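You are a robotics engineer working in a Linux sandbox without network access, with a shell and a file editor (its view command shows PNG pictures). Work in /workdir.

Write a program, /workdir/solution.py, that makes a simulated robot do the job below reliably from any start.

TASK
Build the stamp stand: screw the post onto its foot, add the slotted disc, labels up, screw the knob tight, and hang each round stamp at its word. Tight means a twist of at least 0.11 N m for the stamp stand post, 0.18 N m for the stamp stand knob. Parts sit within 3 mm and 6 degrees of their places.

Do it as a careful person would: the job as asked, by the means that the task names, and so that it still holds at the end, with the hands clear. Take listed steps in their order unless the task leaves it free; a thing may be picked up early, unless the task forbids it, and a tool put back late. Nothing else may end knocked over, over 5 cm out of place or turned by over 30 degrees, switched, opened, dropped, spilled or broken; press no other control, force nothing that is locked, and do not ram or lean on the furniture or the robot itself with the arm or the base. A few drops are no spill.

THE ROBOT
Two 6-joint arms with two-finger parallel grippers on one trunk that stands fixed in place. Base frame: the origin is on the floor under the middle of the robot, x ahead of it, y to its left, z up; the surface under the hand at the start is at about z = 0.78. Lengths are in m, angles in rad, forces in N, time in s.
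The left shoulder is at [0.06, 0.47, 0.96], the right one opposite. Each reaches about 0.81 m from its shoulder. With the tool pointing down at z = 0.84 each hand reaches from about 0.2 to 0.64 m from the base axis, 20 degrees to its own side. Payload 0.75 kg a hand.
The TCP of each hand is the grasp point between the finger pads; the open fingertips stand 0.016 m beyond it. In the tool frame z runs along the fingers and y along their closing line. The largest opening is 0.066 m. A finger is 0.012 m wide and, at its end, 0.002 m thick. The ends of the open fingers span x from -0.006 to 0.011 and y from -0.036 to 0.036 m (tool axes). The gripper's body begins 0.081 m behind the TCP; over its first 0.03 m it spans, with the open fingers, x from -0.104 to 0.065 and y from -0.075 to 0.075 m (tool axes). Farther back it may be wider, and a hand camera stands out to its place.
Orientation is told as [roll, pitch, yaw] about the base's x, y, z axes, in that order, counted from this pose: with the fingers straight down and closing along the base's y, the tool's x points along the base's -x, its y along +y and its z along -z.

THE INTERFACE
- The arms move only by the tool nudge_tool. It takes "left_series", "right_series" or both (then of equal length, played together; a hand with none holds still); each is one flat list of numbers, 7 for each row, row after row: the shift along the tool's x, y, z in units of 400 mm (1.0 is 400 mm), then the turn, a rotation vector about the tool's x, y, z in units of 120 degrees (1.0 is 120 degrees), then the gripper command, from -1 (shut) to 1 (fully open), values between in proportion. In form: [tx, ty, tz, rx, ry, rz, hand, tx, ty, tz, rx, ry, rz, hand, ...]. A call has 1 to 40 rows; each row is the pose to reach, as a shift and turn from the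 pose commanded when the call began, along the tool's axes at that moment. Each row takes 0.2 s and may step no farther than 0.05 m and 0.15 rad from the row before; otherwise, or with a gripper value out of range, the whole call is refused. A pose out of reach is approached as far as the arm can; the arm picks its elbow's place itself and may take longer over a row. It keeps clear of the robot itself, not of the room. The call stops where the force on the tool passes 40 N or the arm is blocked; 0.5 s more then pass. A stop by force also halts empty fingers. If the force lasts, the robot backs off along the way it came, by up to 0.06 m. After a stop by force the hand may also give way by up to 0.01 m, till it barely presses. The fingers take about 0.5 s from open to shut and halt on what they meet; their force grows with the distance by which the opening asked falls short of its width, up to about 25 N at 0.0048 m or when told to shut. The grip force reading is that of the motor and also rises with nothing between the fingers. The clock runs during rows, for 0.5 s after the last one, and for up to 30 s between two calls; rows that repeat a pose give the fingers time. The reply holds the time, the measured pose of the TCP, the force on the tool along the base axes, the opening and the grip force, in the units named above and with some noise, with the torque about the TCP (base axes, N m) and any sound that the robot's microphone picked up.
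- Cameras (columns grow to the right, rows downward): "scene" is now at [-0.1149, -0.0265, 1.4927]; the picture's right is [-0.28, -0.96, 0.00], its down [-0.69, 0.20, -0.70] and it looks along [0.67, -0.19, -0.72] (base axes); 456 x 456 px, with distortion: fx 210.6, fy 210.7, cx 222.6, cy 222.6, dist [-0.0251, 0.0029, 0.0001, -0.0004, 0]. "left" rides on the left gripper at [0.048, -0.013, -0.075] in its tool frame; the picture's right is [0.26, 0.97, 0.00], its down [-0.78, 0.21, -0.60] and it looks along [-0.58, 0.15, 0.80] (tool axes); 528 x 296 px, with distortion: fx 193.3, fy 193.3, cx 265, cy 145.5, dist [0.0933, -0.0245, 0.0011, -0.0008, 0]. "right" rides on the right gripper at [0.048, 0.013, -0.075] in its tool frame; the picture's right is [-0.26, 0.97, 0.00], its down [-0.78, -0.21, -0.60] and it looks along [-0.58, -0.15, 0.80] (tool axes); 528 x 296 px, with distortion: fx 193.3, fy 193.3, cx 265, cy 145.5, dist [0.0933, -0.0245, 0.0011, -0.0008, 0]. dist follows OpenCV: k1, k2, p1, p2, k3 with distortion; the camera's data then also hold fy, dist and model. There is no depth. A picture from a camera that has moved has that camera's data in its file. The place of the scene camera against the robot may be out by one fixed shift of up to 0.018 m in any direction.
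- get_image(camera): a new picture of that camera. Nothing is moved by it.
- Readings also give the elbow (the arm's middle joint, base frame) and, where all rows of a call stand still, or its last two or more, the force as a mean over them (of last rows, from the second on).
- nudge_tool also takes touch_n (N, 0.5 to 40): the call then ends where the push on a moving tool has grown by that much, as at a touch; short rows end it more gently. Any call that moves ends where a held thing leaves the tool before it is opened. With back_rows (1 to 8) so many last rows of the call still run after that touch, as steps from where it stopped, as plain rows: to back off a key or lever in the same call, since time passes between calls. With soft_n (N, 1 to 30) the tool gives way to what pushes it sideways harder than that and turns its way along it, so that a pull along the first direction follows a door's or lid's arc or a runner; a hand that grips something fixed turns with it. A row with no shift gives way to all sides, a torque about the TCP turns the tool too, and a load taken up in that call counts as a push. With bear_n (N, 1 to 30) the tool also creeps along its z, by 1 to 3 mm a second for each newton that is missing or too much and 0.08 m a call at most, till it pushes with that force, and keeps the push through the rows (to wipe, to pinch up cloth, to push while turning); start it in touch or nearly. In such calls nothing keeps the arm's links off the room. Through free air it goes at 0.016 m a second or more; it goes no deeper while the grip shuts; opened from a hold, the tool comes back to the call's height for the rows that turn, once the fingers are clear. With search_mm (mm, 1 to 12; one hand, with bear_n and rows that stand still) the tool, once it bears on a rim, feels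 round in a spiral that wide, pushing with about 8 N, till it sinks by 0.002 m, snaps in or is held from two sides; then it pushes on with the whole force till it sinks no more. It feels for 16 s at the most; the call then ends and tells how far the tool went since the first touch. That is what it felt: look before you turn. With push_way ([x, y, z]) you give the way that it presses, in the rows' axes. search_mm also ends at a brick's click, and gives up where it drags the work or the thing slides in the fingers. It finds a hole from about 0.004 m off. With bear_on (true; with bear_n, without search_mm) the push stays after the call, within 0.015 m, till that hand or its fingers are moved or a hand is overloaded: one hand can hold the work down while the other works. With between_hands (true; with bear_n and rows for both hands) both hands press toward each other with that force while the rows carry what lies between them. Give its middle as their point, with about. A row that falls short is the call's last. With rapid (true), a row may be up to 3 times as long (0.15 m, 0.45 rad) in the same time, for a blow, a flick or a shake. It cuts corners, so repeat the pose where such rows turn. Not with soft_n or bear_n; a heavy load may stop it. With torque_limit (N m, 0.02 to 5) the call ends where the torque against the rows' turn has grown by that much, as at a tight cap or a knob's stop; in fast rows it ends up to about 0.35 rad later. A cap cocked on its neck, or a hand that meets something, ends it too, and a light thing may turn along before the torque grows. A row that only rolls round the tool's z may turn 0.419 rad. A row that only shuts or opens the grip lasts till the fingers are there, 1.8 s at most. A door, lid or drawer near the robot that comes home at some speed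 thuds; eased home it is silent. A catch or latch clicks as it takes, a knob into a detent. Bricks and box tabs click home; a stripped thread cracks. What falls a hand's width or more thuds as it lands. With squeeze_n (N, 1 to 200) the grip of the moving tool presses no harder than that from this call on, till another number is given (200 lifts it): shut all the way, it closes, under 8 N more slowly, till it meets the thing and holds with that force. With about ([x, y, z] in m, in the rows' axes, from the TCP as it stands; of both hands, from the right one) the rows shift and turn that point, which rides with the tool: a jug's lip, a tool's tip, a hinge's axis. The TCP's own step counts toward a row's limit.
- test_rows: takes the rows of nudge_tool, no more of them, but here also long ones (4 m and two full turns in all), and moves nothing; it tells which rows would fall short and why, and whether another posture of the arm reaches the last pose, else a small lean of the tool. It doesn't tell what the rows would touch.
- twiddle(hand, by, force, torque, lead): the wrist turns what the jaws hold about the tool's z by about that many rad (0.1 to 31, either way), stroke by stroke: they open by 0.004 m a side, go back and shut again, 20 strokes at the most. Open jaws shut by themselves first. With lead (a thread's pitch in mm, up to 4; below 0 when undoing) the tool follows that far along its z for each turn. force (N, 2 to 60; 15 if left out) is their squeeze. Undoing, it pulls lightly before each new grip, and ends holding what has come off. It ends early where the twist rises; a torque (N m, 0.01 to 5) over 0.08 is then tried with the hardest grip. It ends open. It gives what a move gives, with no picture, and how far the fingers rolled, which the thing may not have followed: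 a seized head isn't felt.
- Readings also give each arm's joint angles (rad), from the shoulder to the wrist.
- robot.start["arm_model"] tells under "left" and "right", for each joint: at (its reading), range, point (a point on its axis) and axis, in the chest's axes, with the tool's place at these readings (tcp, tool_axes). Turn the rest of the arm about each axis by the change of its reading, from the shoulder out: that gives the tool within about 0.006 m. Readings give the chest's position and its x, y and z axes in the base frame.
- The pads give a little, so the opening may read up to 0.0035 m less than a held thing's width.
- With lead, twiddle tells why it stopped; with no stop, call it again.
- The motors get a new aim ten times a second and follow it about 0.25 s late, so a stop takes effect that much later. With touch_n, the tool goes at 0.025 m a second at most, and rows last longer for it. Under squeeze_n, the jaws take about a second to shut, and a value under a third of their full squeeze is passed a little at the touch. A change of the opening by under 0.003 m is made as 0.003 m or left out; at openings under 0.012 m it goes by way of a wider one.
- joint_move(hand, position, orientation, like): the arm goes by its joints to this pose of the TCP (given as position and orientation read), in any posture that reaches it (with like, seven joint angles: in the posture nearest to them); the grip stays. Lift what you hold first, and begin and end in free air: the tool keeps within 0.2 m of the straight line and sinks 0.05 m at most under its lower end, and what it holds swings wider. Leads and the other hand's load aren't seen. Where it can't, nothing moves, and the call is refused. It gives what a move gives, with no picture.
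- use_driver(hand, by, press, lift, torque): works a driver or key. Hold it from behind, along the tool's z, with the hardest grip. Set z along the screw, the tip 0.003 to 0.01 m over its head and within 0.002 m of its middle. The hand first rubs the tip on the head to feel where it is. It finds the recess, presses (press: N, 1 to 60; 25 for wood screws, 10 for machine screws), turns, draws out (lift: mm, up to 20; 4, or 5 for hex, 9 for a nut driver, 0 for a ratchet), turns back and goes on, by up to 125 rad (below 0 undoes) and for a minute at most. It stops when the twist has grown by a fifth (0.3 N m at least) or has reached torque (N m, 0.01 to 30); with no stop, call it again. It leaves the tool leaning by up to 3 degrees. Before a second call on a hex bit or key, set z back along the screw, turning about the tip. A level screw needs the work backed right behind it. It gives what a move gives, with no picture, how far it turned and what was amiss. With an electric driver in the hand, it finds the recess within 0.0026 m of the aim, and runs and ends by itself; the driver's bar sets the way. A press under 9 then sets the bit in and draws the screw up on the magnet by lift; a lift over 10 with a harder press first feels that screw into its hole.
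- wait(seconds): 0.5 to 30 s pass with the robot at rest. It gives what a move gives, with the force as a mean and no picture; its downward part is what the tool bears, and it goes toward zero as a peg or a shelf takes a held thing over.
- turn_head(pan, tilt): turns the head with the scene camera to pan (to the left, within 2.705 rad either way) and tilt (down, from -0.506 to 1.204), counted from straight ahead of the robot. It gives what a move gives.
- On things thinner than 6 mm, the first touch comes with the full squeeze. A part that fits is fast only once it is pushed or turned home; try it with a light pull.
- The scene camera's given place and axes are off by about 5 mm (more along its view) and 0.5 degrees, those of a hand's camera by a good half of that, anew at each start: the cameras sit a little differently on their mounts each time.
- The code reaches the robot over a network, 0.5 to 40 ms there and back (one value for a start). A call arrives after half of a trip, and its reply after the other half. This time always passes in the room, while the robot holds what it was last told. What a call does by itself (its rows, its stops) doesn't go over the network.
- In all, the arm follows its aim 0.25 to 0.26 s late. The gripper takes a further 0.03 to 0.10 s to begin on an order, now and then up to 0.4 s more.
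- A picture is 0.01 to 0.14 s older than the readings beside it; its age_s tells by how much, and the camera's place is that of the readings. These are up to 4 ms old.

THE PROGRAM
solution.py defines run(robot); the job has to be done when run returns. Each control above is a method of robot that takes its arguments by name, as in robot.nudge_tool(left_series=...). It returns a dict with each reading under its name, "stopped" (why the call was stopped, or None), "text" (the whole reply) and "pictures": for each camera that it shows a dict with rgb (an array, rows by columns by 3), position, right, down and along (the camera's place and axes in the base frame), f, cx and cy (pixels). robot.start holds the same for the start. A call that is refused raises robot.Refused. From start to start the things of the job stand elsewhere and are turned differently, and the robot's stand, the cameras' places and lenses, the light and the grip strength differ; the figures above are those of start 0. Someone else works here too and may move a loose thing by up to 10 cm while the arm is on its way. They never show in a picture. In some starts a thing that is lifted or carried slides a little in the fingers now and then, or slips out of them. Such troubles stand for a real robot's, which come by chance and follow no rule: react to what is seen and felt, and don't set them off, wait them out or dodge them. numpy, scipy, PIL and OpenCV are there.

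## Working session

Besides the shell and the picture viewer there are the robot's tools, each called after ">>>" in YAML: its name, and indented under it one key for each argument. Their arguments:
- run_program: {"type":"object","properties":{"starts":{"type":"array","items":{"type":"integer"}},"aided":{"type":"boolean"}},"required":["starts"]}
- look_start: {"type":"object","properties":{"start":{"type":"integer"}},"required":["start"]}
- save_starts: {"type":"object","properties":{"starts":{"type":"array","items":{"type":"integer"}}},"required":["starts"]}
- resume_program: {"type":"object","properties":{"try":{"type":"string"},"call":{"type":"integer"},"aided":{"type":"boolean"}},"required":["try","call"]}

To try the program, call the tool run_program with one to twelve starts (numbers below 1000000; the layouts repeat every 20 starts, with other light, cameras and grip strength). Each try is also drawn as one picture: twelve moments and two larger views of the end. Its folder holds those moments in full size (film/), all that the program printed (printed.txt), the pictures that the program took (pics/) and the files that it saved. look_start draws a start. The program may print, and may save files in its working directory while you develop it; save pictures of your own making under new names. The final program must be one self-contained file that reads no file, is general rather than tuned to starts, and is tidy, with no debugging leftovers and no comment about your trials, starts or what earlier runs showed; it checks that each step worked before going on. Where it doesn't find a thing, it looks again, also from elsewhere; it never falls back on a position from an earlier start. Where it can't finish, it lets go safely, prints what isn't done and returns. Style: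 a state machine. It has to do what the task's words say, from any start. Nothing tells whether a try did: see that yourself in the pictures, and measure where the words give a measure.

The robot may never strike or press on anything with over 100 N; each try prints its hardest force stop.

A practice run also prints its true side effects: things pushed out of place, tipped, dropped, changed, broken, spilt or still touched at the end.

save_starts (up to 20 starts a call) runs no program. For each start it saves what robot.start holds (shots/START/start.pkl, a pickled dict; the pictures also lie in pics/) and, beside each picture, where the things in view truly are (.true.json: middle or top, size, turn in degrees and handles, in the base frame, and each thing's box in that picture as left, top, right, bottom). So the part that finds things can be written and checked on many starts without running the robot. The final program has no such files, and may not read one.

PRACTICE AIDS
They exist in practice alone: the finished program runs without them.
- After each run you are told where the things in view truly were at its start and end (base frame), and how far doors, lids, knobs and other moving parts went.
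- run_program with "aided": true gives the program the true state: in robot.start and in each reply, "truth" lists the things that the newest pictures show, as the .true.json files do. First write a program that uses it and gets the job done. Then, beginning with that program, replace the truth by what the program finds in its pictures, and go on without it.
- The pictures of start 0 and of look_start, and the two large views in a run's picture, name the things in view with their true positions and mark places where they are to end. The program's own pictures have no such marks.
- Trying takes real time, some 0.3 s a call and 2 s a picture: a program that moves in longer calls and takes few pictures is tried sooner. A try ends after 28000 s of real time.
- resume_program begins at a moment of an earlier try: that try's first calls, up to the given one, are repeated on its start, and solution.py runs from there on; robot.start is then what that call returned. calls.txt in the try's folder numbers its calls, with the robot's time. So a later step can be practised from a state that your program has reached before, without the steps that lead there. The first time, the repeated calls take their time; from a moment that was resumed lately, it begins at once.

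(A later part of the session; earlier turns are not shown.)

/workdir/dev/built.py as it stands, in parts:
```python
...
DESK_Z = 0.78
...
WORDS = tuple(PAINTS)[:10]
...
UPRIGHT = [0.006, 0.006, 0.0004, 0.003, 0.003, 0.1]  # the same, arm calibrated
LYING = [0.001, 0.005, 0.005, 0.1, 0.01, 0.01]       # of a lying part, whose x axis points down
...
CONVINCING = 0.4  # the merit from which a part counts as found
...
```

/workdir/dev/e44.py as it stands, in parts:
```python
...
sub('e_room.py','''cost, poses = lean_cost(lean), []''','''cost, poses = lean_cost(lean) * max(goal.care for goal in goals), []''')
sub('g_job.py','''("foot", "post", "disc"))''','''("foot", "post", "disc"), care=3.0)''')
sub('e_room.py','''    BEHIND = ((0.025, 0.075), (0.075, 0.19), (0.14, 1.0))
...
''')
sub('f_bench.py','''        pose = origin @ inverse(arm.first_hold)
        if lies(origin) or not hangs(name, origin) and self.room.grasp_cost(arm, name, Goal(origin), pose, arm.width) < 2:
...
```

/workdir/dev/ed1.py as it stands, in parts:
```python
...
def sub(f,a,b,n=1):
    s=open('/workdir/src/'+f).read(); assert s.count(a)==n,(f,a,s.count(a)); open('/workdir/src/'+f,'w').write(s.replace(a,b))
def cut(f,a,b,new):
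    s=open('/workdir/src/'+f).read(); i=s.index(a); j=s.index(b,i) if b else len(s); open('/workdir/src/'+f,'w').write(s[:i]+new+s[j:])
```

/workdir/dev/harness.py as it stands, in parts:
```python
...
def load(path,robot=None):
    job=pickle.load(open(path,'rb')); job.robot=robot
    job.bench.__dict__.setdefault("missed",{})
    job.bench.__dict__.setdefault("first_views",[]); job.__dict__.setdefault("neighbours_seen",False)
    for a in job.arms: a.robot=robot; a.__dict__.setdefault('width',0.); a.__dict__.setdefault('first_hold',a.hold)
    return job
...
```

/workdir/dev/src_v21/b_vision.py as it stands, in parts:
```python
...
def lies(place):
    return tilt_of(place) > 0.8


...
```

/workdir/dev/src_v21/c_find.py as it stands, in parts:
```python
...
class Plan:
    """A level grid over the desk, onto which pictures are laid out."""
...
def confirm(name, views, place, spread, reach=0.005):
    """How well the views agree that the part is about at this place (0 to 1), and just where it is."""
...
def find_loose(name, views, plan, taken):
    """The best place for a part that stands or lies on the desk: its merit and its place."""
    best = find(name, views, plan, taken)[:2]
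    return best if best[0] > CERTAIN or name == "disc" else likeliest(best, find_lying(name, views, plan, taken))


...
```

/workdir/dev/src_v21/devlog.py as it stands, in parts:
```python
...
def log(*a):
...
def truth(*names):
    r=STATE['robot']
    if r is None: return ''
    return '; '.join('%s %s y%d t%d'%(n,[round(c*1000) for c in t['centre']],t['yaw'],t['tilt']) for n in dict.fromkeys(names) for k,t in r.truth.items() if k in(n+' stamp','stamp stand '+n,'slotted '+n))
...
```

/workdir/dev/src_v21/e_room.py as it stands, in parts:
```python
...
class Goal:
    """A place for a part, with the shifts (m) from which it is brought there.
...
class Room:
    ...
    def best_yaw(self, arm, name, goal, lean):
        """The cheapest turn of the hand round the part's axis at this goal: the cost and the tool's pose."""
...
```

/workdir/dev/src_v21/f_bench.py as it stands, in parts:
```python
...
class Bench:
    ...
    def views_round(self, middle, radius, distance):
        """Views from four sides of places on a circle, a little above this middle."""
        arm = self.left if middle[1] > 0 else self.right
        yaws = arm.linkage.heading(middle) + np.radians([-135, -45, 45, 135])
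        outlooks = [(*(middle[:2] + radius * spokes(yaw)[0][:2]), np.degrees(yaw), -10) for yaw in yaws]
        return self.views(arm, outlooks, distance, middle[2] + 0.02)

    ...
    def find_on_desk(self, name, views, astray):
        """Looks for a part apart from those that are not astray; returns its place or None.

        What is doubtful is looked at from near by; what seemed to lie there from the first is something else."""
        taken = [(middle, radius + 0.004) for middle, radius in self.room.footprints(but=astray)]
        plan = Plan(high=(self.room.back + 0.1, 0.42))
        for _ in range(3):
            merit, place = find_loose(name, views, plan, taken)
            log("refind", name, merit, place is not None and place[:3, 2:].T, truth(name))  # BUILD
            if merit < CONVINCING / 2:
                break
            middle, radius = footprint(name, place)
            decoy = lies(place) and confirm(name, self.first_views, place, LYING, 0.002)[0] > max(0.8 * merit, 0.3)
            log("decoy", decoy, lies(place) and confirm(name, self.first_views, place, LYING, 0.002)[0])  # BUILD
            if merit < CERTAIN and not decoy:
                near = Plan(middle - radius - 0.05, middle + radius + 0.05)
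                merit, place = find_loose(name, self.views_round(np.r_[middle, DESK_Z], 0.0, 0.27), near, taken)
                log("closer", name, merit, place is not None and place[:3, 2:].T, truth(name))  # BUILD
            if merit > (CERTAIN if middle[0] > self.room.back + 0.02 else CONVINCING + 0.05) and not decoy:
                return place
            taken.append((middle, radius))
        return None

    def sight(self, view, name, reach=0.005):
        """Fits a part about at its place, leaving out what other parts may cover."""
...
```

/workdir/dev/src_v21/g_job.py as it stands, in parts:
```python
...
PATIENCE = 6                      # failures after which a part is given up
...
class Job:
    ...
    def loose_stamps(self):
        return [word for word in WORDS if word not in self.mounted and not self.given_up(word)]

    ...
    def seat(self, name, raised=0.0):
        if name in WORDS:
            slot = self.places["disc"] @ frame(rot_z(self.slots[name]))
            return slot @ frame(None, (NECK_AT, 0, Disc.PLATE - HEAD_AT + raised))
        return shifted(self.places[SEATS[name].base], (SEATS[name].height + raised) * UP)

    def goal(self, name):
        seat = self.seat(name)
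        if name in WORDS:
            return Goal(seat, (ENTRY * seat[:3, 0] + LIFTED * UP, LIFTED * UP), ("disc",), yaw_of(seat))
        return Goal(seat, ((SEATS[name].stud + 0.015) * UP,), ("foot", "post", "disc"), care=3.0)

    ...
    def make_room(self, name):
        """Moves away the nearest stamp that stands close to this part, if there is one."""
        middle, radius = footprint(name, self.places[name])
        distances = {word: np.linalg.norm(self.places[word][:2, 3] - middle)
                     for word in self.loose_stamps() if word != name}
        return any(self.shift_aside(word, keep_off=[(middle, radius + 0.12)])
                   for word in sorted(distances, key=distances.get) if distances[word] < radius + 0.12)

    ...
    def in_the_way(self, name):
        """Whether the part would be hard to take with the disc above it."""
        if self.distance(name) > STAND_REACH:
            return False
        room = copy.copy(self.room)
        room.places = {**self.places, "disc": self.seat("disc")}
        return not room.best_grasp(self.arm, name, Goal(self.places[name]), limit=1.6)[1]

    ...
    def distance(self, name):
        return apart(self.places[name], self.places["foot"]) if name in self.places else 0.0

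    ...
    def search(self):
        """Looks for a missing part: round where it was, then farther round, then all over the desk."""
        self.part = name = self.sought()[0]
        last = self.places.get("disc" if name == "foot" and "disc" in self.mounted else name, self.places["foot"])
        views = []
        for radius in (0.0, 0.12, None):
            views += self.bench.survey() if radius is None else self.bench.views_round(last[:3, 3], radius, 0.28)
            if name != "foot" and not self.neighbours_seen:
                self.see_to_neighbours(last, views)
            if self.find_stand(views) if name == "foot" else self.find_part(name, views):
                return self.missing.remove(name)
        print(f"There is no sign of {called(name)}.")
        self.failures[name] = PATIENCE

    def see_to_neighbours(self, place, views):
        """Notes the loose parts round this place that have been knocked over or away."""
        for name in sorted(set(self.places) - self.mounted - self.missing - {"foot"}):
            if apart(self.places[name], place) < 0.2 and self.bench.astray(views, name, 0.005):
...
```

```bash
cd /workdir; for s in 68; do grep -v " find \| locate \| held \| glide \| stroke \| tighten \| misses \| down \| short \| over \| in \[\| hung \| grip \|== HANG\| take \|stand by\|decoy" runs/027_start$s/dev.txt | cut -c1-190 | head -70; done
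```

```text
[0 0] == SURVEY
[46 72] == PLACE_POST
[56 117] arrival 8.177
[56 117] DROP post
[59 122] TROUBLE the post has slipped from the grip
[59 122] == RECOVER
[65 129] == SEARCH
[73 149] == SEARCH
[82 174] on stand post 0.5687802 post [458, 14, 790] y162 t90
[82 174] refind post 0.6443534 [[ 0.3   0.96 -0.  ]
 [ 0.45 -0.04  0.79]] post [458, 14, 790] y162 t90
[84 198] arrival 7.29
[91 212] closer post 0.52400726 [[ 0.25  0.97 -0.01]
 [ 0.45 -0.04  0.79]] post [458, 14, 790] y162 t90
[91 212] == STAND_UP
[91 212] shift post left [[-0.97  0.25 -0.01]
 [ 0.49  0.08  0.79]] 0.0078 25.56
[107 245] shift post left [[0.   0.   1.  ]
 [0.33 0.01 0.78]] 0.0198 39.07
[129 283] == PLACE_POST
[154 318] placed post [331, -180, 865] y107 t0; foot [331, -180, 797] y-95 t0
[154 318] == SCREW_POST
[257 443] gap 0.8323 post [331, -180, 860] y95 t0; foot [331, -180, 797] y-95 t0; disc [371, -470, 790] y-34 t0
[257 443] == PLACE_DISC
[265 456] == RECOVER
[272 464] == SEARCH
[280 483] == SEARCH
[289 510] on stand disc 0 disc [371, -470, 790] y-34 t0
[289 510] refind disc 0.89281815 [[ 0.    0.    1.  ]
 [ 0.38 -0.46  0.78]] disc [371, -470, 790] y-34 t0
[289 510] == PLACE_DISC
[313 544] placed disc [332, -180, 897] y14 t0; post [331, -180, 860] y95 t0
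[313 544] == PLACE_KNOB
[313 544] shift knob left [[0.   0.   1.  ]
 [0.33 0.03 0.78]] 0.03 0
[325 567] arrival 8.46
[363 617] placed knob [331, -180, 924] y-112 t0; disc [332, -181, 897] y14 t0
[363 617] == SCREW_KNOB
[466 755] gap -0.05822 knob [331, -181, 916] y-132 t0; foot [331, -181, 797] y-95 t0; disc [332, -181, 897] y10 t0
[466 755] == READ_LABELS
[474 777] labels ['posted', 'sent', 'copy', 'audit', 'draft', 'final', 'credit', 'void', 'rush', 'due'] [0.93 0.78 0.71 0.78 0.91 0.68 0.87 0.76 0.44 0.96]
[485 799] DROP void
[488 804] TROUBLE the void stamp has slipped from the grip
[488 804] == RECOVER
[492 808] == SEARCH
[500 825] == SEARCH
[509 850] on stand void 0.25063592 void [326, -132, 926] y76 t0
[509 850] refind void 0.40788096 [[ 0.    0.    1.  ]
 [ 0.55 -0.25  0.78]] void [326, -132, 926] y76 t0
[518 884] closer void 0.4818649 [[ 0.    0.    1.  ]
 [ 0.55 -0.25  0.78]] void [326, -132, 926] y76 t0
[518 884] refind void 0.39909676 [[ 0.    0.    1.  ]
 [ 0.55 -0.25  0.78]] void [326, -132, 926] y76 t0
[527 924] closer void 0.5227891 [[ 0.    0.    1.  ]
 [ 0.55 -0.25  0.78]] void [326, -132, 926] y76 t0
[527 924] refind void 0.39909676 [[ 0.    0.    1.  ]
 [ 0.55 -0.25  0.78]] void [326, -132, 926] y76 t0
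[536 964] closer void 0.48102072 [[ 0.    0.    1.  ]
 [ 0.55 -0.25  0.78]] void [326, -132, 926] y76 t0
[545 997] on stand void 0.25063592 void [326, -132, 926] y76 t0
[545 997] refind void 0.41926515 [[ 0.    0.    1.  ]
 [ 0.55 -0.25  0.78]] void [326, -132, 926] y76 t0
[554 1033] closer void 0.47181726 [[ 0.    0.    1.  ]
 [ 0.55 -0.25  0.78]] void [326, -132, 926] y76 t0
[554 1033] refind void 0.41430014 [[ 0.    0.    1.  ]
 [ 0.55 -0.25  0.78]] void [326, -132, 926] y76 t0
[563 1072] closer void 0.44104254 [[ 0.    0.    1.  ]
 [ 0.55 -0.25  0.78]] void [326, -132, 926] y76 t0
[563 1072] refind void 0.4702978 [[ 0.    0.    1.  ]
 [ 0.55 -0.25  0.78]] void [326, -132, 926] y76 t0
```

```bash
cd /workdir; grep -n "take draft\|TROUBLE\|shift" runs/027_start68/dev.txt | cut -c1-150; ls runs/027_start68 | grep HANG | head -3; cat > dev/m36.py <<'E'
from harness import *
from g_job import *
import glob
fs=sorted(glob.glob('/workdir/runs/027_start68/state_*HANG*'))
for f in fs[:2]:
    j=load(f); print(f[-25:],j.mounted,{w:round(j.distance(w),3) for w in j.loose_stamps()})
    w='draft'; print(j.places[w][:3,3],j.places['foot'][:3,3],j.seat(w)[:3,3], j.in_the_way(w))
    for lean in LEANS: print(np.degrees(lean).round(),'%.2f %.2f'%(j.room.best_yaw(j.arm,w,Goal(j.places[w]),lean)[0],j.room.best_yaw(j.arm,w,j.goal(w),lean)[0]))
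    print([k for k in j.places], j.places['void'][:3,3])
E
cd dev; python3 m36.py
```

```text
34:[59 122] TROUBLE the post has slipped from the grip
57:[91 212] shift post left [[-0.97  0.25 -0.01]
67:[107 245] shift post left [[0.   0.   1.  ]
130:[265 456] TROUBLE the right hand has not arrived: stopped in row 8 (right hand): the held thing left the tool; the commanded pose is now the measu
162:[313 544] shift knob left [[0.   0.   1.  ]
228:[488 804] TROUBLE the void stamp has slipped from the grip
294:[652 1372] take draft inf None
295:[652 1372] shift posted right [[ 0.    0.    1.  ]
306:[670 1402] take draft inf None
307:[670 1402] shift copy right [[ 0.    0.    1.  ]
318:[687 1427] take draft inf None
319:[687 1427] shift posted right [[ 0.    0.    1.  ]
330:[705 1448] take draft inf None
331:[705 1448] shift posted right [[ 0.    0.    1.  ]
342:[722 1467] take draft inf None
343:[722 1467] shift posted right [[ 0.    0.    1.  ]
353:[738 1485] TROUBLE there is no way to take the draft stamp
408:[824 1649] TROUBLE the final stamp has slipped from the grip
537:[1084 2284] take draft inf None
538:[1084 2284] TROUBLE there is no way to take the draft stamp
553:[1114 2360] TROUBLE the labels are not clear
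563:[1134 2414] TROUBLE the labels are not clear
573:[1154 2468] TROUBLE the labels are not clear
583:[1174 2521] TROUBLE the labels are not clear
593:[1194 2575] TROUBLE the labels are not clear
state_0474_HANG_STAMP.pkl
state_0652_HANG_STAMP.pkl
state_0768_HANG_STAMP.pkl
state_0474_HANG_STAMP.pkl {'post', 'disc', 'knob'} {'void': np.float64(0.11), 'rush': np.float64(0.126), 'due': np.float64(0.177), 'posted': np.float64(0.144), 'sent': np.float64(0.133), 'copy': np.float64(0.178), 'audit': np.float64(0.232), 'draft': np.float64(0.11), 'final': np.float64(0.158), 'credit': np.float64(0.241)}
[ 0.35 -0.29  0.78] [ 0.34 -0.18  0.78] [ 0.27 -0.17  0.84] False
0.0 1.27 0.20
12.0 0.11 0.20
22.0 0.08 0.20
-12.0 0.18 0.20
32.0 0.05 0.48
-22.0 0.16 0.20
42.0 0.10 0.48
['foot', 'void', 'rush', 'due', 'posted', 'sent', 'copy', 'audit', 'draft', 'final', 'credit', 'post', 'disc', 'knob'] [ 0.32 -0.07  0.78]
state_0652_HANG_STAMP.pkl {'post', 'disc', 'knob'} {'rush': np.float64(0.126), 'due': np.float64(0.177), 'posted': np.float64(0.144), 'sent': np.float64(0.133), 'copy': np.float64(0.178), 'audit': np.float64(0.232), 'draft': np.float64(0.11), 'final': np.float64(0.159), 'credit': np.float64(0.241)}
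[ 0.35 -0.29  0.78] [ 0.34 -0.18  0.78] [ 0.27 -0.17  0.84] True
0.0 inf 0.20
12.0 inf 0.20
22.0 inf 0.20
-12.0 inf 0.20
32.0 inf 0.48
-22.0 inf 0.20
42.0 inf 0.48
['foot', 'rush', 'due', 'posted', 'sent', 'copy', 'audit', 'draft', 'final', 'credit', 'post', 'disc', 'knob', 'void'] [ 0.36 -0.28  0.78]
```

```bash
cd /workdir/dev; cat > e45.py <<'E'
from ed1 import *
sub('g_job.py','''        self.failures[name] = PATIENCE

''','''        self.failures[name] = PATIENCE
        if name in WORDS:
            self.places.pop(name, None)

''')
sub('g_job.py','''keep_off=[(middle, radius + 0.12)])
                   for word in sorted(distances, key=distances.get) if distances[word] < radius + 0.12)''','''keep_off=[(middle, radius + 0.12)])
                   for word in sorted(distances, key=distances.get) if distances[word] < radius + 0.11)''')
cut('f_bench.py','''            decoy = lies(place) and''','''        return None

    def sight''','''            behind = middle[0] > self.room.back + 0.02
            before = confirm(name, self.first_views, place, LYING if lies(place) else UPRIGHT, 0.002)[0]
            decoy = (behind or lies(place)) and before > max(0.8 * merit, 0.3)
            log("decoy", decoy, before)  # BUILD
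            if merit < CERTAIN and not decoy:
                near = Plan(middle - radius - 0.05, middle + radius + 0.05)
                merit, place = find_loose(name, self.views_round(np.r_[middle, DESK_Z], 0.0, 0.27), near, taken)
                log("closer", name, merit, place is not None and place[:3, 2:].T, truth(name))  # BUILD
            if merit > (CERTAIN if behind else CONVINCING + 0.05) and not decoy:
                return place
            taken.append((middle, radius + 0.01))
''')
sub('f_bench.py','what seemed to lie there from the first','what seemed to be there from the first')
E
python3 e45.py; python3 names.py; cp full.py ../solution.py
```

```text
undefined set()
unused ['_']
unknown attrs set()
```

>>> run_program:
  starts: [222,223,224,225,226,227,228,229,232,233,234,235]
  aided: true

```text
start 222: the program ran to its end; ended at 890 s after 568 calls; force stops 0; side effects: none; picture: runs/028_start222/film.png
truly, at the start (base frame, m): stamp stand foot middle [0.443, -0.199, 0.797], turned -92.0 degrees; slotted disc middle [0.416, -0.49, 0.79], turned -36.0 degrees; void stamp middle [0.376, -0.08, 0.814], turned 88.0 degrees; rush stamp middle [0.339, -0.248, 0.814], turned -61.0 degrees; due stamp middle [0.43, -0.075, 0.814], turned -96.0 degrees; posted stamp middle [0.328, -0.302, 0.814], turned -94.0 degrees; sent stamp middle [0.507, -0.069, 0.814], turned 163.0 degrees; copy stamp middle [0.512, -0.304, 0.814], turned -91.0 degrees; audit stamp middle [0.345, -0.03, 0.814], turned -89.0 degrees; draft stamp middle [0.382, -0.325, 0.814], turned -95.0 degrees; final stamp middle [0.336, -0.158, 0.814], turned -178.0 degrees; credit stamp middle [0.495, 0.004, 0.814], turned -91.0 degrees; stamp stand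 post middle [0.507, 0.08, 0.838], turned -94.0 degrees; stamp stand knob middle [0.38, 0.144, 0.789], turned -7.0 degrees; seal embosser lever middle [0.659, 0.01, 0.899], turned to -0.0 degrees (shut 0.0, open 50.0); seal embosser middle [0.645, 0.01, 0.824], turned -90.0 degrees
truly, at the end (base frame, m): stamp stand foot middle [0.443, -0.199, 0.797], turned -91.0 degrees; slotted disc middle [0.443, -0.199, 0.897], turned 5.0 degrees; void stamp middle [0.448, -0.265, 0.876], turned -115.0 degrees; rush stamp middle [0.487, -0.25, 0.876], turned -132.0 degrees; due stamp middle [0.508, -0.214, 0.876], turned -144.0 degrees; posted stamp middle [0.505, -0.172, 0.876], turned -62.0 degrees; sent stamp middle [0.478, -0.141, 0.876], turned 159.0 degrees; copy stamp middle [0.436, -0.132, 0.876], turned -100.0 degrees; audit stamp middle [0.4, -0.147, 0.876], turned -87.0 degrees; draft stamp middle [0.378, -0.182, 0.876], turned -4.0 degrees; final stamp middle [0.381, -0.223, 0.876], turned -144.0 degrees; credit stamp middle [0.409, -0.256, 0.876], turned 178.0 degrees; stamp stand post middle [0.443, -0.199, 0.86], turned -141.0 degrees; stamp stand knob middle [0.443, -0.199, 0.916], turned 55.0 degrees; blunt pencil middle [0.572, -0.503, 0.784], turned -92.0 degrees; postal scale tare key middle [0.552, 0.505, 0.81], slid to -0.0 (shut 0.0, open 0.002)
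truly, parts that move: seal embosser lever turns from 0 (shut) to 50 (open) degrees: -0 at the start, -0 to -0 on the way, -0 at the end; badge slot punch lever turns from 0 (shut) to 50 (open) degrees: -0 at the start, -0 to -0 on the way, -0 at the end; postal scale tare key slides from 0 (shut) to 2 (open) mm: -0 at the start, -0 to -0 on the way, -0 at the end
The stamp stand is built.

start 223: the program ran to its end; ended at 854 s after 541 calls; force stops 0; side effects: none; picture: runs/028_start223/film.png
truly, at the start (base frame, m): stamp stand foot middle [0.364, -0.153, 0.797], turned -111.0 degrees; slotted disc middle [0.362, -0.456, 0.79], turned -32.0 degrees; void stamp middle [0.321, -0.046, 0.814], turned 98.0 degrees; rush stamp middle [0.395, -0.305, 0.814], turned -90.0 degrees; due stamp middle [0.454, 0.002, 0.814], turned -121.0 degrees; posted stamp middle [0.277, -0.304, 0.814], turned -86.0 degrees; sent stamp middle [0.375, -0.02, 0.814], turned 177.0 degrees; copy stamp middle [0.46, -0.274, 0.814], turned -72.0 degrees; audit stamp middle [0.251, -0.086, 0.814], turned -79.0 degrees; draft stamp middle [0.258, -0.218, 0.814], turned 177.0 degrees; final stamp middle [0.294, 0.051, 0.814], turned 0.0 degrees; credit stamp middle [0.42, 0.069, 0.814], turned -118.0 degrees; stamp stand post middle [0.373, 0.102, 0.838], turned -99.0 degrees; stamp stand knob middle [0.414, 0.213, 0.789], turned 122.0 degrees; seal embosser lever middle [0.609, 0.01, 0.899], turned to -0.0 degrees (shut 0.0, open 50.0); seal embosser middle [0.595, 0.01, 0.824], turned -90.0 degrees
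truly, at the end (base frame, m): stamp stand foot middle [0.363, -0.155, 0.797], turned -110.0 degrees; slotted disc middle [0.363, -0.155, 0.897], turned 12.0 degrees; void stamp middle [0.378, -0.219, 0.876], turned -70.0 degrees; rush stamp middle [0.413, -0.199, 0.876], turned -152.0 degrees; due stamp middle [0.43, -0.161, 0.876], turned -133.0 degrees; posted stamp middle [0.421, -0.122, 0.876], turned -123.0 degrees; sent stamp middle [0.39, -0.094, 0.876], turned 170.0 degrees; copy stamp middle [0.348, -0.09, 0.876], turned -133.0 degrees; audit stamp middle [0.314, -0.11, 0.876], turned 5.0 degrees; draft stamp middle [0.297, -0.147, 0.876], turned 136.0 degrees; final stamp middle [0.306, -0.188, 0.876], turned -121.0 degrees; credit stamp middle [0.337, -0.216, 0.876], turned 138.0 degrees; stamp stand post middle [0.363, -0.155, 0.86], turned -119.0 degrees; stamp stand knob middle [0.363, -0.155, 0.916], turned -162.0 degrees; blunt pencil middle [0.522, -0.503, 0.784], turned -92.0 degrees; postal scale tare key middle [0.502, 0.505, 0.81], slid to -0.0 (shut 0.0, open 0.002)
truly, parts that move: seal embosser lever turns from 0 (shut) to 50 (open) degrees: -0 at the start, -0 to -0 on the way, -0 at the end; badge slot punch lever turns from 0 (shut) to 50 (open) degrees: -0 at the start, -0 to -0 on the way, -0 at the end; postal scale tare key slides from 0 (shut) to 2 (open) mm: -0 at the start, -0 to -0 on the way, -0 at the end
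The stamp stand is built.

start 224: the program ran to its end; ended at 889 s after 547 calls; force stops 0; side effects: none; picture: runs/028_start224/film.png
truly, at the start (base frame, m): stamp stand foot middle [0.437, -0.196, 0.797], turned -46.0 degrees; slotted disc middle [0.463, -0.513, 0.79], turned -167.0 degrees; void stamp middle [0.351, -0.047, 0.814], turned -110.0 degrees; rush stamp middle [0.462, -0.371, 0.814], turned -171.0 degrees; due stamp middle [0.551, 0.026, 0.814], turned -80.0 degrees; posted stamp middle [0.38, -0.33, 0.814], turned -89.0 degrees; sent stamp middle [0.492, -0.034, 0.814], turned -115.0 degrees; copy stamp middle [0.529, -0.345, 0.814], turned 78.0 degrees; audit stamp middle [0.37, 0.054, 0.814], turned -81.0 degrees; draft stamp middle [0.428, -0.326, 0.814], turned -89.0 degrees; final stamp middle [0.425, -0.032, 0.814], turned 94.0 degrees; credit stamp middle [0.427, 0.019, 0.814], turned -96.0 degrees; stamp stand post middle [0.518, 0.078, 0.838], turned -98.0 degrees; stamp stand knob middle [0.459, 0.101, 0.789], turned -104.0 degrees; seal embosser lever middle [0.709, 0.01, 0.899], turned to -0.0 degrees (shut 0.0, open 50.0); seal embosser middle [0.695, 0.01, 0.824], turned -90.0 degrees
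truly, at the end (base frame, m): stamp stand foot middle [0.437, -0.196, 0.797], turned -46.0 degrees; slotted disc middle [0.437, -0.196, 0.897], turned -129.0 degrees; void stamp middle [0.386, -0.154, 0.876], turned -31.0 degrees; rush stamp middle [0.371, -0.191, 0.876], turned -87.0 degrees; due stamp middle [0.381, -0.231, 0.876], turned -2.0 degrees; posted stamp middle [0.414, -0.258, 0.876], turned 128.0 degrees; sent stamp middle [0.454, -0.26, 0.876], turned 32.0 degrees; copy stamp middle [0.489, -0.237, 0.876], turned 30.0 degrees; audit stamp middle [0.505, -0.198, 0.876], turned -79.0 degrees; draft stamp middle [0.494, -0.159, 0.876], turned -150.0 degrees; final stamp middle [0.46, -0.134, 0.876], turned -51.0 degrees; credit stamp middle [0.42, -0.132, 0.876], turned -105.0 degrees; stamp stand post middle [0.437, -0.196, 0.86], turned -105.0 degrees; stamp stand knob middle [0.437, -0.196, 0.916], turned 177.0 degrees; keypad safe four key middle [-0.075, -0.713, 1.021], slid to -0.0 (shut 0.0, open 0.002); keypad safe seven key middle [-0.075, -0.713, 0.995], slid to -0.0 (shut 0.0, open 0.002)
truly, parts that move: seal embosser lever turns from 0 (shut) to 50 (open) degrees: -0 at the start, -0 to -0 on the way, -0 at the end; keypad safe four key slides from 0 (shut) to 2 (open) mm: -0 at the start, -0 to -0 on the way, -0 at the end; keypad safe seven key slides from 0 (shut) to 2 (open) mm: -0 at the start, -0 to -0 on the way, -0 at the end; badge slot punch lever turns from 0 (shut) to 50 (open) degrees: -0 at the start, -0 to -0 on the way, -0 at the end
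The stamp stand is built.

start 225: the program ran to its end; ended at 905 s after 578 calls; force stops 0; side effects: none; picture: runs/028_start225/film.png
truly, at the start (base frame, m): stamp stand foot middle [0.421, -0.241, 0.797], turned -1.0 degrees; slotted disc middle [0.409, -0.58, 0.79], turned 38.0 degrees; void stamp middle [0.518, -0.182, 0.814], turned -55.0 degrees; rush stamp middle [0.515, -0.273, 0.814], turned -75.0 degrees; due stamp middle [0.415, 0.035, 0.814], turned -86.0 degrees; posted stamp middle [0.314, -0.3, 0.814], turned -73.0 degrees; sent stamp middle [0.408, -0.11, 0.814], turned -177.0 degrees; copy stamp middle [0.512, -0.356, 0.814], turned -85.0 degrees; audit stamp middle [0.306, -0.06, 0.814], turned -138.0 degrees; draft stamp middle [0.399, -0.38, 0.814], turned -87.0 degrees; final stamp middle [0.317, -0.194, 0.814], turned 87.0 degrees; credit stamp middle [0.417, -0.058, 0.814], turned 170.0 degrees; stamp stand post middle [0.517, 0.068, 0.838], turned -94.0 degrees; stamp stand knob middle [0.307, 0.05, 0.789], turned 116.0 degrees; seal embosser lever middle [0.659, -0.04, 0.899], turned to -0.0 degrees (shut 0.0, open 50.0); rubber stamp middle [0.59, -0.31, 0.817], turned -94.0 degrees
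truly, at the end (base frame, m): stamp stand foot middle [0.421, -0.241, 0.797], turned -1.0 degrees; slotted disc middle [0.421, -0.241, 0.897], turned 92.0 degrees; void stamp middle [0.487, -0.24, 0.876], turned -180.0 degrees; rush stamp middle [0.474, -0.199, 0.876], turned -71.0 degrees; due stamp middle [0.439, -0.177, 0.876], turned -134.0 degrees; posted stamp middle [0.398, -0.179, 0.876], turned -6.0 degrees; sent stamp middle [0.366, -0.204, 0.876], turned -47.0 degrees; copy stamp middle [0.355, -0.243, 0.876], turned -76.0 degrees; audit stamp middle [0.369, -0.283, 0.876], turned 89.0 degrees; draft stamp middle [0.403, -0.306, 0.876], turned -47.0 degrees; final stamp middle [0.444, -0.304, 0.876], turned -118.0 degrees; credit stamp middle [0.476, -0.278, 0.876], turned 160.0 degrees; stamp stand post middle [0.421, -0.241, 0.86], turned -84.0 degrees; stamp stand knob middle [0.421, -0.241, 0.916], turned 63.0 degrees; postal scale tare key middle [0.552, 0.455, 0.81], slid to -0.0 (shut 0.0, open 0.002); blunt pencil middle [0.572, -0.553, 0.784], turned -92.0 degrees
truly, parts that move: seal embosser lever turns from 0 (shut) to 50 (open) degrees: -0 at the start, -0 to -0 on the way, -0 at the end; badge slot punch lever turns from 0 (shut) to 50 (open) degrees: -0 at the start, -0 to -0 on the way, -0 at the end; postal scale tare key slides from 0 (shut) to 2 (open) mm: -0 at the start, -0 to -0 on the way, -0 at the end
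The stamp stand is built.

start 226: the program ran to its end; ended at 989 s after 583 calls; force stops 0; side effects: none; picture: runs/028_start226/film.png
truly, at the start (base frame, m): stamp stand foot middle [0.324, -0.165, 0.797], turned -92.0 degrees; slotted disc middle [0.397, -0.429, 0.79], turned 172.0 degrees; void stamp middle [0.355, -0.022, 0.814], turned -116.0 degrees; rush stamp middle [0.376, -0.273, 0.814], turned -132.0 degrees; due stamp middle [0.376, 0.081, 0.814], turned -109.0 degrees; posted stamp middle [0.243, -0.274, 0.814], turned -102.0 degrees; sent stamp middle [0.433, -0.05, 0.814], turned 109.0 degrees; copy stamp middle [0.461, -0.205, 0.814], turned -26.0 degrees; audit stamp middle [0.272, 0.084, 0.814], turned -114.0 degrees; draft stamp middle [0.308, -0.286, 0.814], turned -135.0 degrees; final stamp middle [0.297, -0.037, 0.814], turned -78.0 degrees; credit stamp middle [0.257, 0.026, 0.814], turned 47.0 degrees; stamp stand post middle [0.444, 0.13, 0.838], turned -127.0 degrees; stamp stand knob middle [0.342, 0.198, 0.789], turned -111.0 degrees; seal embosser lever middle [0.609, 0.01, 0.899], turned to -0.0 degrees (shut 0.0, open 50.0); rubber stamp middle [0.54, -0.34, 0.817], turned -90.0 degrees
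truly, at the end (base frame, m): stamp stand foot middle [0.323, -0.166, 0.797], turned -92.0 degrees; slotted disc middle [0.323, -0.165, 0.897], turned -154.0 degrees; void stamp middle [0.295, -0.104, 0.876], turned -85.0 degrees; rush stamp middle [0.265, -0.133, 0.876], turned 59.0 degrees; due stamp middle [0.258, -0.173, 0.876], turned -52.0 degrees; posted stamp middle [0.274, -0.211, 0.876], turned -153.0 degrees; sent stamp middle [0.311, -0.23, 0.876], turned 73.0 degrees; copy stamp middle [0.352, -0.225, 0.876], turned 143.0 degrees; audit stamp middle [0.382, -0.196, 0.876], turned -143.0 degrees; draft stamp middle [0.39, -0.157, 0.876], turned -39.0 degrees; final stamp middle [0.372, -0.119, 0.876], turned -74.0 degrees; credit stamp middle [0.336, -0.1, 0.876], turned -14.0 degrees; stamp stand post middle [0.323, -0.166, 0.86], turned -165.0 degrees; stamp stand knob middle [0.323, -0.166, 0.916], turned -33.0 degrees; blunt pencil middle [0.522, -0.503, 0.784], turned -92.0 degrees; postal scale tare key middle [0.502, 0.505, 0.81], slid to -0.0 (shut 0.0, open 0.002)
truly, parts that move: seal embosser lever turns from 0 (shut) to 50 (open) degrees: -0 at the start, -0 to -0 on the way, -0 at the end; postal scale tare key slides from 0 (shut) to 2 (open) mm: -0 at the start, -0 to -0 on the way, -0 at the end; badge slot punch lever turns from 0 (shut) to 50 (open) degrees: -0 at the start, -0 to -0 on the way, -0 at the end
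PLACE_POST: the post has slipped from the grip
The stamp stand is built.

start 227: the program ran to its end; ended at 906 s after 573 calls; force stops 0; side effects: none; picture: runs/028_start227/film.png
truly, at the start (base frame, m): stamp stand foot middle [0.453, -0.173, 0.797], turned -134.0 degrees; slotted disc middle [0.384, -0.527, 0.79], turned -85.0 degrees; void stamp middle [0.321, -0.065, 0.814], turned -72.0 degrees; rush stamp middle [0.391, -0.356, 0.814], turned -62.0 degrees; due stamp middle [0.516, 0.099, 0.814], turned 34.0 degrees; posted stamp middle [0.446, -0.405, 0.814], turned -1.0 degrees; sent stamp middle [0.411, -0.059, 0.814], turned 14.0 degrees; copy stamp middle [0.514, -0.307, 0.814], turned 15.0 degrees; audit stamp middle [0.408, 0.1, 0.814], turned -85.0 degrees; draft stamp middle [0.333, -0.215, 0.814], turned -65.0 degrees; final stamp middle [0.3, -0.124, 0.814], turned 107.0 degrees; credit stamp middle [0.296, 0.022, 0.814], turned -98.0 degrees; stamp stand post middle [0.458, 0.13, 0.838], turned -52.0 degrees; stamp stand knob middle [0.317, 0.123, 0.789], turned 43.0 degrees; seal embosser lever middle [0.659, 0.01, 0.899], turned to -0.0 degrees (shut 0.0, open 50.0); seal embosser middle [0.645, 0.01, 0.824], turned -90.0 degrees
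truly, at the end (base frame, m): stamp stand foot middle [0.451, -0.174, 0.797], turned -133.0 degrees; slotted disc middle [0.451, -0.175, 0.897], turned -29.0 degrees; void stamp middle [0.419, -0.233, 0.876], turned 129.0 degrees; rush stamp middle [0.459, -0.241, 0.876], turned -127.0 degrees; due stamp middle [0.495, -0.224, 0.876], turned 5.0 degrees; posted stamp middle [0.516, -0.187, 0.876], turned 51.0 degrees; sent stamp middle [0.511, -0.147, 0.876], turned 105.0 degrees; copy stamp middle [0.483, -0.117, 0.876], turned -24.0 degrees; audit stamp middle [0.443, -0.109, 0.876], turned -114.0 degrees; draft stamp middle [0.406, -0.126, 0.876], turned -123.0 degrees; final stamp middle [0.386, -0.161, 0.876], turned 141.0 degrees; credit stamp middle [0.39, -0.202, 0.876], turned -33.0 degrees; stamp stand post middle [0.451, -0.174, 0.86], turned -88.0 degrees; stamp stand knob middle [0.451, -0.174, 0.916], turned -78.0 degrees; postal scale tare key middle [0.552, 0.505, 0.81], slid to -0.0 (shut 0.0, open 0.002); blunt pencil middle [0.572, -0.503, 0.784], turned -92.0 degrees
truly, parts that move: seal embosser lever turns from 0 (shut) to 50 (open) degrees: -0 at the start, -0 to -0 on the way, -0 at the end; postal scale tare key slides from 0 (shut) to 2 (open) mm: -0 at the start, -0 to -0 on the way, -0 at the end; badge slot punch lever turns from 0 (shut) to 50 (open) degrees: -0 at the start, -0 to -0 on the way, -0 at the end
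The stamp stand is built.

start 228: the program ran to its end; ended at 903 s after 560 calls; force stops 0; side effects: none; picture: runs/028_start228/film.png
truly, at the start (base frame, m): stamp stand foot middle [0.331, -0.18, 0.797], turned -95.0 degrees; slotted disc middle [0.371, -0.47, 0.79], turned -34.0 degrees; void stamp middle [0.313, -0.072, 0.814], turned 72.0 degrees; rush stamp middle [0.454, -0.211, 0.814], turned -110.0 degrees; due stamp middle [0.376, -0.009, 0.814], turned -89.0 degrees; posted stamp middle [0.283, -0.317, 0.814], turned -87.0 degrees; sent stamp middle [0.413, -0.076, 0.814], turned 66.0 degrees; copy stamp middle [0.452, -0.312, 0.814], turned -25.0 degrees; audit stamp middle [0.269, 0.044, 0.814], turned -148.0 degrees; draft stamp middle [0.343, -0.29, 0.814], turned -89.0 degrees; final stamp middle [0.261, -0.038, 0.814], turned 78.0 degrees; credit stamp middle [0.412, 0.047, 0.814], turned 11.0 degrees; stamp stand post middle [0.458, -0.018, 0.838], turned -112.0 degrees; stamp stand knob middle [0.327, 0.136, 0.789], turned -167.0 degrees; seal embosser lever middle [0.609, 0.01, 0.899], turned to -0.0 degrees (shut 0.0, open 50.0); seal embosser middle [0.595, 0.01, 0.824], turned -90.0 degrees
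truly, at the end (base frame, m): stamp stand foot middle [0.331, -0.18, 0.797], turned -95.0 degrees; slotted disc middle [0.332, -0.181, 0.897], turned 9.0 degrees; void stamp middle [0.342, -0.246, 0.876], turned 83.0 degrees; rush stamp middle [0.379, -0.227, 0.876], turned 106.0 degrees; due stamp middle [0.397, -0.191, 0.876], turned -76.0 degrees; posted stamp middle [0.392, -0.151, 0.876], turned -122.0 degrees; sent stamp middle [0.361, -0.121, 0.876], turned 67.0 degrees; copy stamp middle [0.32, -0.115, 0.876], turned 37.0 degrees; audit stamp middle [0.285, -0.134, 0.876], turned -159.0 degrees; draft stamp middle [0.264, -0.169, 0.876], turned -27.0 degrees; final stamp middle [0.272, -0.212, 0.876], turned -86.0 degrees; credit stamp middle [0.301, -0.24, 0.876], turned -92.0 degrees; stamp stand knob middle [0.331, -0.18, 0.916], turned -120.0 degrees; postal scale tare key middle [0.502, 0.505, 0.81], slid to -0.0 (shut 0.0, open 0.002); blunt pencil middle [0.522, -0.503, 0.784], turned -92.0 degrees; blunt pencil middle [0.546, -0.503, 0.784], turned -91.0 degrees
truly, parts that move: seal embosser lever turns from 0 (shut) to 50 (open) degrees: -0 at the start, -0 to -0 on the way, -0 at the end; badge slot punch lever turns from 0 (shut) to 50 (open) degrees: -0 at the start, -0 to -0 on the way, -0 at the end; postal scale tare key slides from 0 (shut) to 2 (open) mm: -0 at the start, -0 to -0 on the way, -0 at the end
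PLACE_POST: the post has shifted in the fingers
The stamp stand is built.

start 229: the program ran to its end; ended at 854 s after 546 calls; force stops 0; side effects: none; picture: runs/028_start229/film.png
truly, at the start (base frame, m): stamp stand foot middle [0.354, -0.22, 0.797], turned 158.0 degrees; slotted disc middle [0.381, -0.553, 0.79], turned 50.0 degrees; void stamp middle [0.332, -0.103, 0.814], turned -31.0 degrees; rush stamp middle [0.468, -0.303, 0.814], turned -91.0 degrees; due stamp middle [0.421, 0.029, 0.814], turned 43.0 degrees; posted stamp middle [0.284, -0.33, 0.814], turned -110.0 degrees; sent stamp middle [0.414, -0.065, 0.814], turned -62.0 degrees; copy stamp middle [0.402, -0.369, 0.814], turned 172.0 degrees; audit stamp middle [0.329, 0.044, 0.814], turned 110.0 degrees; draft stamp middle [0.347, -0.401, 0.814], turned 74.0 degrees; final stamp middle [0.243, -0.138, 0.814], turned -46.0 degrees; credit stamp middle [0.339, -0.008, 0.814], turned -104.0 degrees; stamp stand post middle [0.391, 0.088, 0.838], turned -54.0 degrees; stamp stand knob middle [0.304, 0.124, 0.789], turned 7.0 degrees; seal embosser lever middle [0.609, -0.04, 0.899], turned to -0.0 degrees (shut 0.0, open 50.0); rubber stamp middle [0.54, -0.39, 0.817], turned -90.0 degrees
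truly, at the end (base frame, m): stamp stand foot middle [0.354, -0.22, 0.797], turned 158.0 degrees; slotted disc middle [0.353, -0.221, 0.897], turned 103.0 degrees; void stamp middle [0.419, -0.206, 0.876], turned -107.0 degrees; rush stamp middle [0.397, -0.17, 0.876], turned -147.0 degrees; due stamp middle [0.36, -0.155, 0.876], turned 6.0 degrees; posted stamp middle [0.319, -0.164, 0.876], turned 104.0 degrees; sent stamp middle [0.293, -0.194, 0.876], turned -32.0 degrees; copy stamp middle [0.288, -0.235, 0.876], turned -54.0 degrees; audit stamp middle [0.31, -0.271, 0.876], turned -18.0 degrees; draft stamp middle [0.347, -0.287, 0.876], turned 32.0 degrees; final stamp middle [0.388, -0.278, 0.876], turned 163.0 degrees; credit stamp middle [0.414, -0.247, 0.876], turned -115.0 degrees; stamp stand knob middle [0.354, -0.22, 0.916], turned 28.0 degrees; postal scale tare key middle [0.502, 0.455, 0.81], slid to -0.0 (shut 0.0, open 0.002); blunt pencil middle [0.522, -0.553, 0.784], turned -92.0 degrees; rubber stamp middle [0.54, -0.39, 0.817], turned -90.0 degrees
truly, parts that move: seal embosser lever turns from 0 (shut) to 50 (open) degrees: -0 at the start, -0 to -0 on the way, -0 at the end; badge slot punch lever turns from 0 (shut) to 50 (open) degrees: -0 at the start, -0 to -0 on the way, -0 at the end; postal scale tare key slides from 0 (shut) to 2 (open) mm: -0 at the start, -0 to -0 on the way, -0 at the end
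The stamp stand is built.

start 232: the program ran to its end; ended at 975 s after 615 calls; force stops 0; side effects: none; picture: runs/028_start232/film.png
truly, at the start (base frame, m): stamp stand foot middle [0.366, -0.201, 0.797], turned 107.0 degrees; slotted disc middle [0.363, -0.493, 0.79], turned -138.0 degrees; void stamp middle [0.401, -0.077, 0.814], turned 22.0 degrees; rush stamp middle [0.388, -0.323, 0.814], turned -73.0 degrees; due stamp middle [0.43, 0.07, 0.814], turned -51.0 degrees; posted stamp middle [0.284, -0.326, 0.814], turned -89.0 degrees; sent stamp middle [0.42, -0.023, 0.814], turned -84.0 degrees; copy stamp middle [0.454, -0.34, 0.814], turned -102.0 degrees; audit stamp middle [0.303, 0.082, 0.814], turned -27.0 degrees; draft stamp middle [0.329, -0.323, 0.814], turned -84.0 degrees; final stamp middle [0.251, -0.033, 0.814], turned -99.0 degrees; credit stamp middle [0.3, -0.024, 0.814], turned 13.0 degrees; stamp stand post middle [0.358, -0.019, 0.838], turned -91.0 degrees; stamp stand knob middle [0.43, 0.193, 0.789], turned -11.0 degrees; seal embosser lever middle [0.609, 0.01, 0.899], turned to -0.0 degrees (shut 0.0, open 50.0); rubber stamp middle [0.54, -0.34, 0.817], turned -90.0 degrees
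truly, at the end (base frame, m): stamp stand foot middle [0.366, -0.201, 0.797], turned 108.0 degrees; slotted disc middle [0.366, -0.2, 0.897], turned -97.0 degrees; void stamp middle [0.301, -0.192, 0.876], turned 113.0 degrees; rush stamp middle [0.308, -0.232, 0.876], turned -174.0 degrees; due stamp middle [0.339, -0.261, 0.876], turned -145.0 degrees; posted stamp middle [0.378, -0.266, 0.876], turned 166.0 degrees; sent stamp middle [0.415, -0.245, 0.876], turned 18.0 degrees; copy stamp middle [0.433, -0.208, 0.876], turned 170.0 degrees; audit stamp middle [0.425, -0.169, 0.876], turned -129.0 degrees; draft stamp middle [0.395, -0.139, 0.876], turned -68.0 degrees; final stamp middle [0.355, -0.134, 0.876], turned -132.0 degrees; credit stamp middle [0.318, -0.155, 0.876], turned 47.0 degrees; stamp stand post middle [0.366, -0.201, 0.86], turned -123.0 degrees; stamp stand knob middle [0.366, -0.201, 0.916], turned 38.0 degrees; blunt pencil middle [0.522, -0.503, 0.784], turned -92.0 degrees; postal scale tare key middle [0.502, 0.505, 0.81], slid to -0.0 (shut 0.0, open 0.002)
truly, parts that move: seal embosser lever turns from 0 (shut) to 50 (open) degrees: -0 at the start, -0 to -0 on the way, -0 at the end; badge slot punch lever turns from 0 (shut) to 50 (open) degrees: -0 at the start, -0 to -0 on the way, -0 at the end; postal scale tare key slides from 0 (shut) to 2 (open) mm: -0 at the start, -0 to -0 on the way, -0 at the end
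PLACE_KNOB: the knob does not go onto the stud
The stamp stand is built.

start 233: the program ran to its end; ended at 877 s after 587 calls; force stops 0; side effects: none; picture: runs/028_start233/film.png
truly, at the start (base frame, m): stamp stand foot middle [0.455, -0.229, 0.797], turned -147.0 degrees; slotted disc middle [0.403, -0.575, 0.79], turned 60.0 degrees; void stamp middle [0.345, -0.086, 0.814], turned -104.0 degrees; rush stamp middle [0.441, -0.375, 0.814], turned -98.0 degrees; due stamp middle [0.436, -0.104, 0.814], turned -115.0 degrees; posted stamp middle [0.318, -0.355, 0.814], turned -79.0 degrees; sent stamp middle [0.48, -0.017, 0.814], turned 176.0 degrees; copy stamp middle [0.51, -0.388, 0.814], turned -86.0 degrees; audit stamp middle [0.313, -0.03, 0.814], turned -125.0 degrees; draft stamp middle [0.386, -0.37, 0.814], turned -84.0 degrees; final stamp middle [0.309, -0.164, 0.814], turned 35.0 degrees; credit stamp middle [0.415, -0.042, 0.814], turned 132.0 degrees; stamp stand post middle [0.393, 0.073, 0.838], turned -90.0 degrees; stamp stand knob middle [0.384, 0.125, 0.789], turned 47.0 degrees; seal embosser lever middle [0.659, -0.04, 0.899], turned to -0.0 degrees (shut 0.0, open 50.0); ink pad middle [0.635, 0.14, 0.788], turned -90.0 degrees
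truly, at the end (base frame, m): stamp stand foot middle [0.455, -0.229, 0.797], turned -147.0 degrees; slotted disc middle [0.456, -0.228, 0.897], turned 91.0 degrees; void stamp middle [0.523, -0.228, 0.876], turned 170.0 degrees; rush stamp middle [0.51, -0.188, 0.876], turned -125.0 degrees; due stamp middle [0.476, -0.165, 0.876], turned -137.0 degrees; posted stamp middle [0.434, -0.166, 0.876], turned 41.0 degrees; sent stamp middle [0.402, -0.189, 0.876], turned -147.0 degrees; copy stamp middle [0.389, -0.229, 0.876], turned 0.0 degrees; audit stamp middle [0.403, -0.269, 0.876], turned 101.0 degrees; draft stamp middle [0.436, -0.292, 0.876], turned 165.0 degrees; final stamp middle [0.478, -0.292, 0.876], turned -53.0 degrees; credit stamp middle [0.511, -0.266, 0.876], turned 120.0 degrees; stamp stand post middle [0.455, -0.229, 0.86], turned -124.0 degrees; stamp stand knob middle [0.455, -0.229, 0.916], turned 6.0 degrees; postal scale tare key middle [0.552, 0.455, 0.81], slid to -0.0 (shut 0.0, open 0.002); blunt pencil middle [0.572, -0.553, 0.784], turned -92.0 degrees
truly, parts that move: seal embosser lever turns from 0 (shut) to 50 (open) degrees: -0 at the start, -0 to -0 on the way, -0 at the end; badge slot punch lever turns from 0 (shut) to 50 (open) degrees: -0 at the start, -0 to -0 on the way, -0 at the end; postal scale tare key slides from 0 (shut) to 2 (open) mm: -0 at the start, -0 to -0 on the way, -0 at the end
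The stamp stand is built.

start 234: the program ran to its end; ended at 848 s after 511 calls; force stops 0; side effects: none; picture: runs/028_start234/film.png
truly, at the start (base frame, m): stamp stand foot middle [0.312, -0.305, 0.797], turned 1.0 degrees; slotted disc middle [0.361, -0.564, 0.79], turned -38.0 degrees; void stamp middle [0.365, -0.18, 0.814], turned -69.0 degrees; rush stamp middle [0.437, -0.301, 0.814], turned -121.0 degrees; due stamp middle [0.4, -0.05, 0.814], turned -85.0 degrees; posted stamp middle [0.258, -0.404, 0.814], turned -108.0 degrees; sent stamp middle [0.449, -0.105, 0.814], turned -68.0 degrees; copy stamp middle [0.437, -0.367, 0.814], turned -93.0 degrees; audit stamp middle [0.259, -0.031, 0.814], turned -173.0 degrees; draft stamp middle [0.312, -0.397, 0.814], turned -68.0 degrees; final stamp middle [0.264, -0.13, 0.814], turned -42.0 degrees; credit stamp middle [0.336, -0.076, 0.814], turned -112.0 degrees; stamp stand post middle [0.467, 0.041, 0.838], turned -61.0 degrees; stamp stand knob middle [0.301, 0.028, 0.789], turned 73.0 degrees; postal scale tare key middle [0.502, 0.405, 0.81], slid to -0.0 (shut 0.0, open 0.002); postal scale middle [0.58, 0.46, 0.799], turned -90.0 degrees
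truly, at the end (base frame, m): stamp stand foot middle [0.31, -0.306, 0.797], turned 0.0 degrees; slotted disc middle [0.31, -0.307, 0.897], turned 8.0 degrees; void stamp middle [0.319, -0.373, 0.876], turned 131.0 degrees; rush stamp middle [0.357, -0.355, 0.876], turned 45.0 degrees; due stamp middle [0.376, -0.317, 0.876], turned -65.0 degrees; posted stamp middle [0.37, -0.277, 0.876], turned -136.0 degrees; sent stamp middle [0.342, -0.248, 0.876], turned -132.0 degrees; copy stamp middle [0.301, -0.241, 0.876], turned 53.0 degrees; audit stamp middle [0.264, -0.258, 0.876], turned -177.0 degrees; draft stamp middle [0.244, -0.296, 0.876], turned -171.0 degrees; final stamp middle [0.251, -0.337, 0.876], turned 141.0 degrees; credit stamp middle [0.279, -0.365, 0.876], turned 144.0 degrees; stamp stand post middle [0.31, -0.306, 0.86], turned -93.0 degrees; stamp stand knob middle [0.31, -0.306, 0.916], turned 99.0 degrees; postal scale tare key middle [0.502, 0.405, 0.81], slid to -0.0 (shut 0.0, open 0.002); rubber stamp middle [0.54, -0.44, 0.817], turned -90.0 degrees
truly, parts that move: postal scale tare key slides from 0 (shut) to 2 (open) mm: -0 at the start, -0 to -0 on the way, -0 at the end; seal embosser lever turns from 0 (shut) to 50 (open) degrees: -0 at the start, -0 to -0 on the way, -0 at the end; badge slot punch lever turns from 0 (shut) to 50 (open) degrees: -0 at the start, -0 to -0 on the way, -0 at the end
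The stamp stand is built.

start 235: the program ran to its end; ended at 822 s after 502 calls; force stops 0; side effects: none; picture: runs/028_start235/film.png
truly, at the start (base frame, m): stamp stand foot middle [0.323, -0.177, 0.797], turned -95.0 degrees; slotted disc middle [0.367, -0.459, 0.79], turned -39.0 degrees; void stamp middle [0.323, -0.067, 0.814], turned 109.0 degrees; rush stamp middle [0.459, -0.184, 0.814], turned -93.0 degrees; due stamp middle [0.39, -0.078, 0.814], turned 112.0 degrees; posted stamp middle [0.263, -0.306, 0.814], turned -142.0 degrees; sent stamp middle [0.334, -0.006, 0.814], turned -92.0 degrees; copy stamp middle [0.397, -0.305, 0.814], turned -53.0 degrees; audit stamp middle [0.271, 0.083, 0.814], turned -158.0 degrees; draft stamp middle [0.423, -0.246, 0.814], turned 161.0 degrees; final stamp middle [0.259, 0.007, 0.814], turned -73.0 degrees; credit stamp middle [0.343, 0.077, 0.814], turned -4.0 degrees; stamp stand post middle [0.385, 0.02, 0.838], turned -126.0 degrees; stamp stand knob middle [0.395, 0.21, 0.789], turned 58.0 degrees; seal embosser lever middle [0.609, 0.01, 0.899], turned to -0.0 degrees (shut 0.0, open 50.0); seal embosser middle [0.595, 0.01, 0.824], turned -90.0 degrees
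truly, at the end (base frame, m): stamp stand foot middle [0.323, -0.177, 0.797], turned -96.0 degrees; slotted disc middle [0.323, -0.177, 0.897], turned 8.0 degrees; void stamp middle [0.332, -0.243, 0.876], turned -28.0 degrees; rush stamp middle [0.37, -0.224, 0.876], turned 104.0 degrees; due stamp middle [0.389, -0.189, 0.876], turned 58.0 degrees; posted stamp middle [0.383, -0.148, 0.876], turned -122.0 degrees; sent stamp middle [0.355, -0.119, 0.876], turned -162.0 degrees; copy stamp middle [0.314, -0.111, 0.876], turned -54.0 degrees; audit stamp middle [0.278, -0.129, 0.876], turned -154.0 degrees; draft stamp middle [0.258, -0.165, 0.876], turned -157.0 degrees; final stamp middle [0.264, -0.207, 0.876], turned 122.0 degrees; credit stamp middle [0.292, -0.236, 0.876], turned -111.0 degrees; stamp stand post middle [0.323, -0.177, 0.86], turned -134.0 degrees; stamp stand knob middle [0.323, -0.177, 0.916], turned 164.0 degrees; blunt pencil middle [0.522, -0.503, 0.784], turned -92.0 degrees; postal scale tare key middle [0.502, 0.505, 0.81], slid to -0.0 (shut 0.0, open 0.002)
truly, parts that move: seal embosser lever turns from 0 (shut) to 50 (open) degrees: -0 at the start, -0 to -0 on the way, -0 at the end; postal scale tare key slides from 0 (shut) to 2 (open) mm: -0 at the start, -0 to -0 on the way, -0 at the end; badge slot punch lever turns from 0 (shut) to 50 (open) degrees: -0 at the start, -0 to -0 on the way, -0 at the end
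The stamp stand is built.
```

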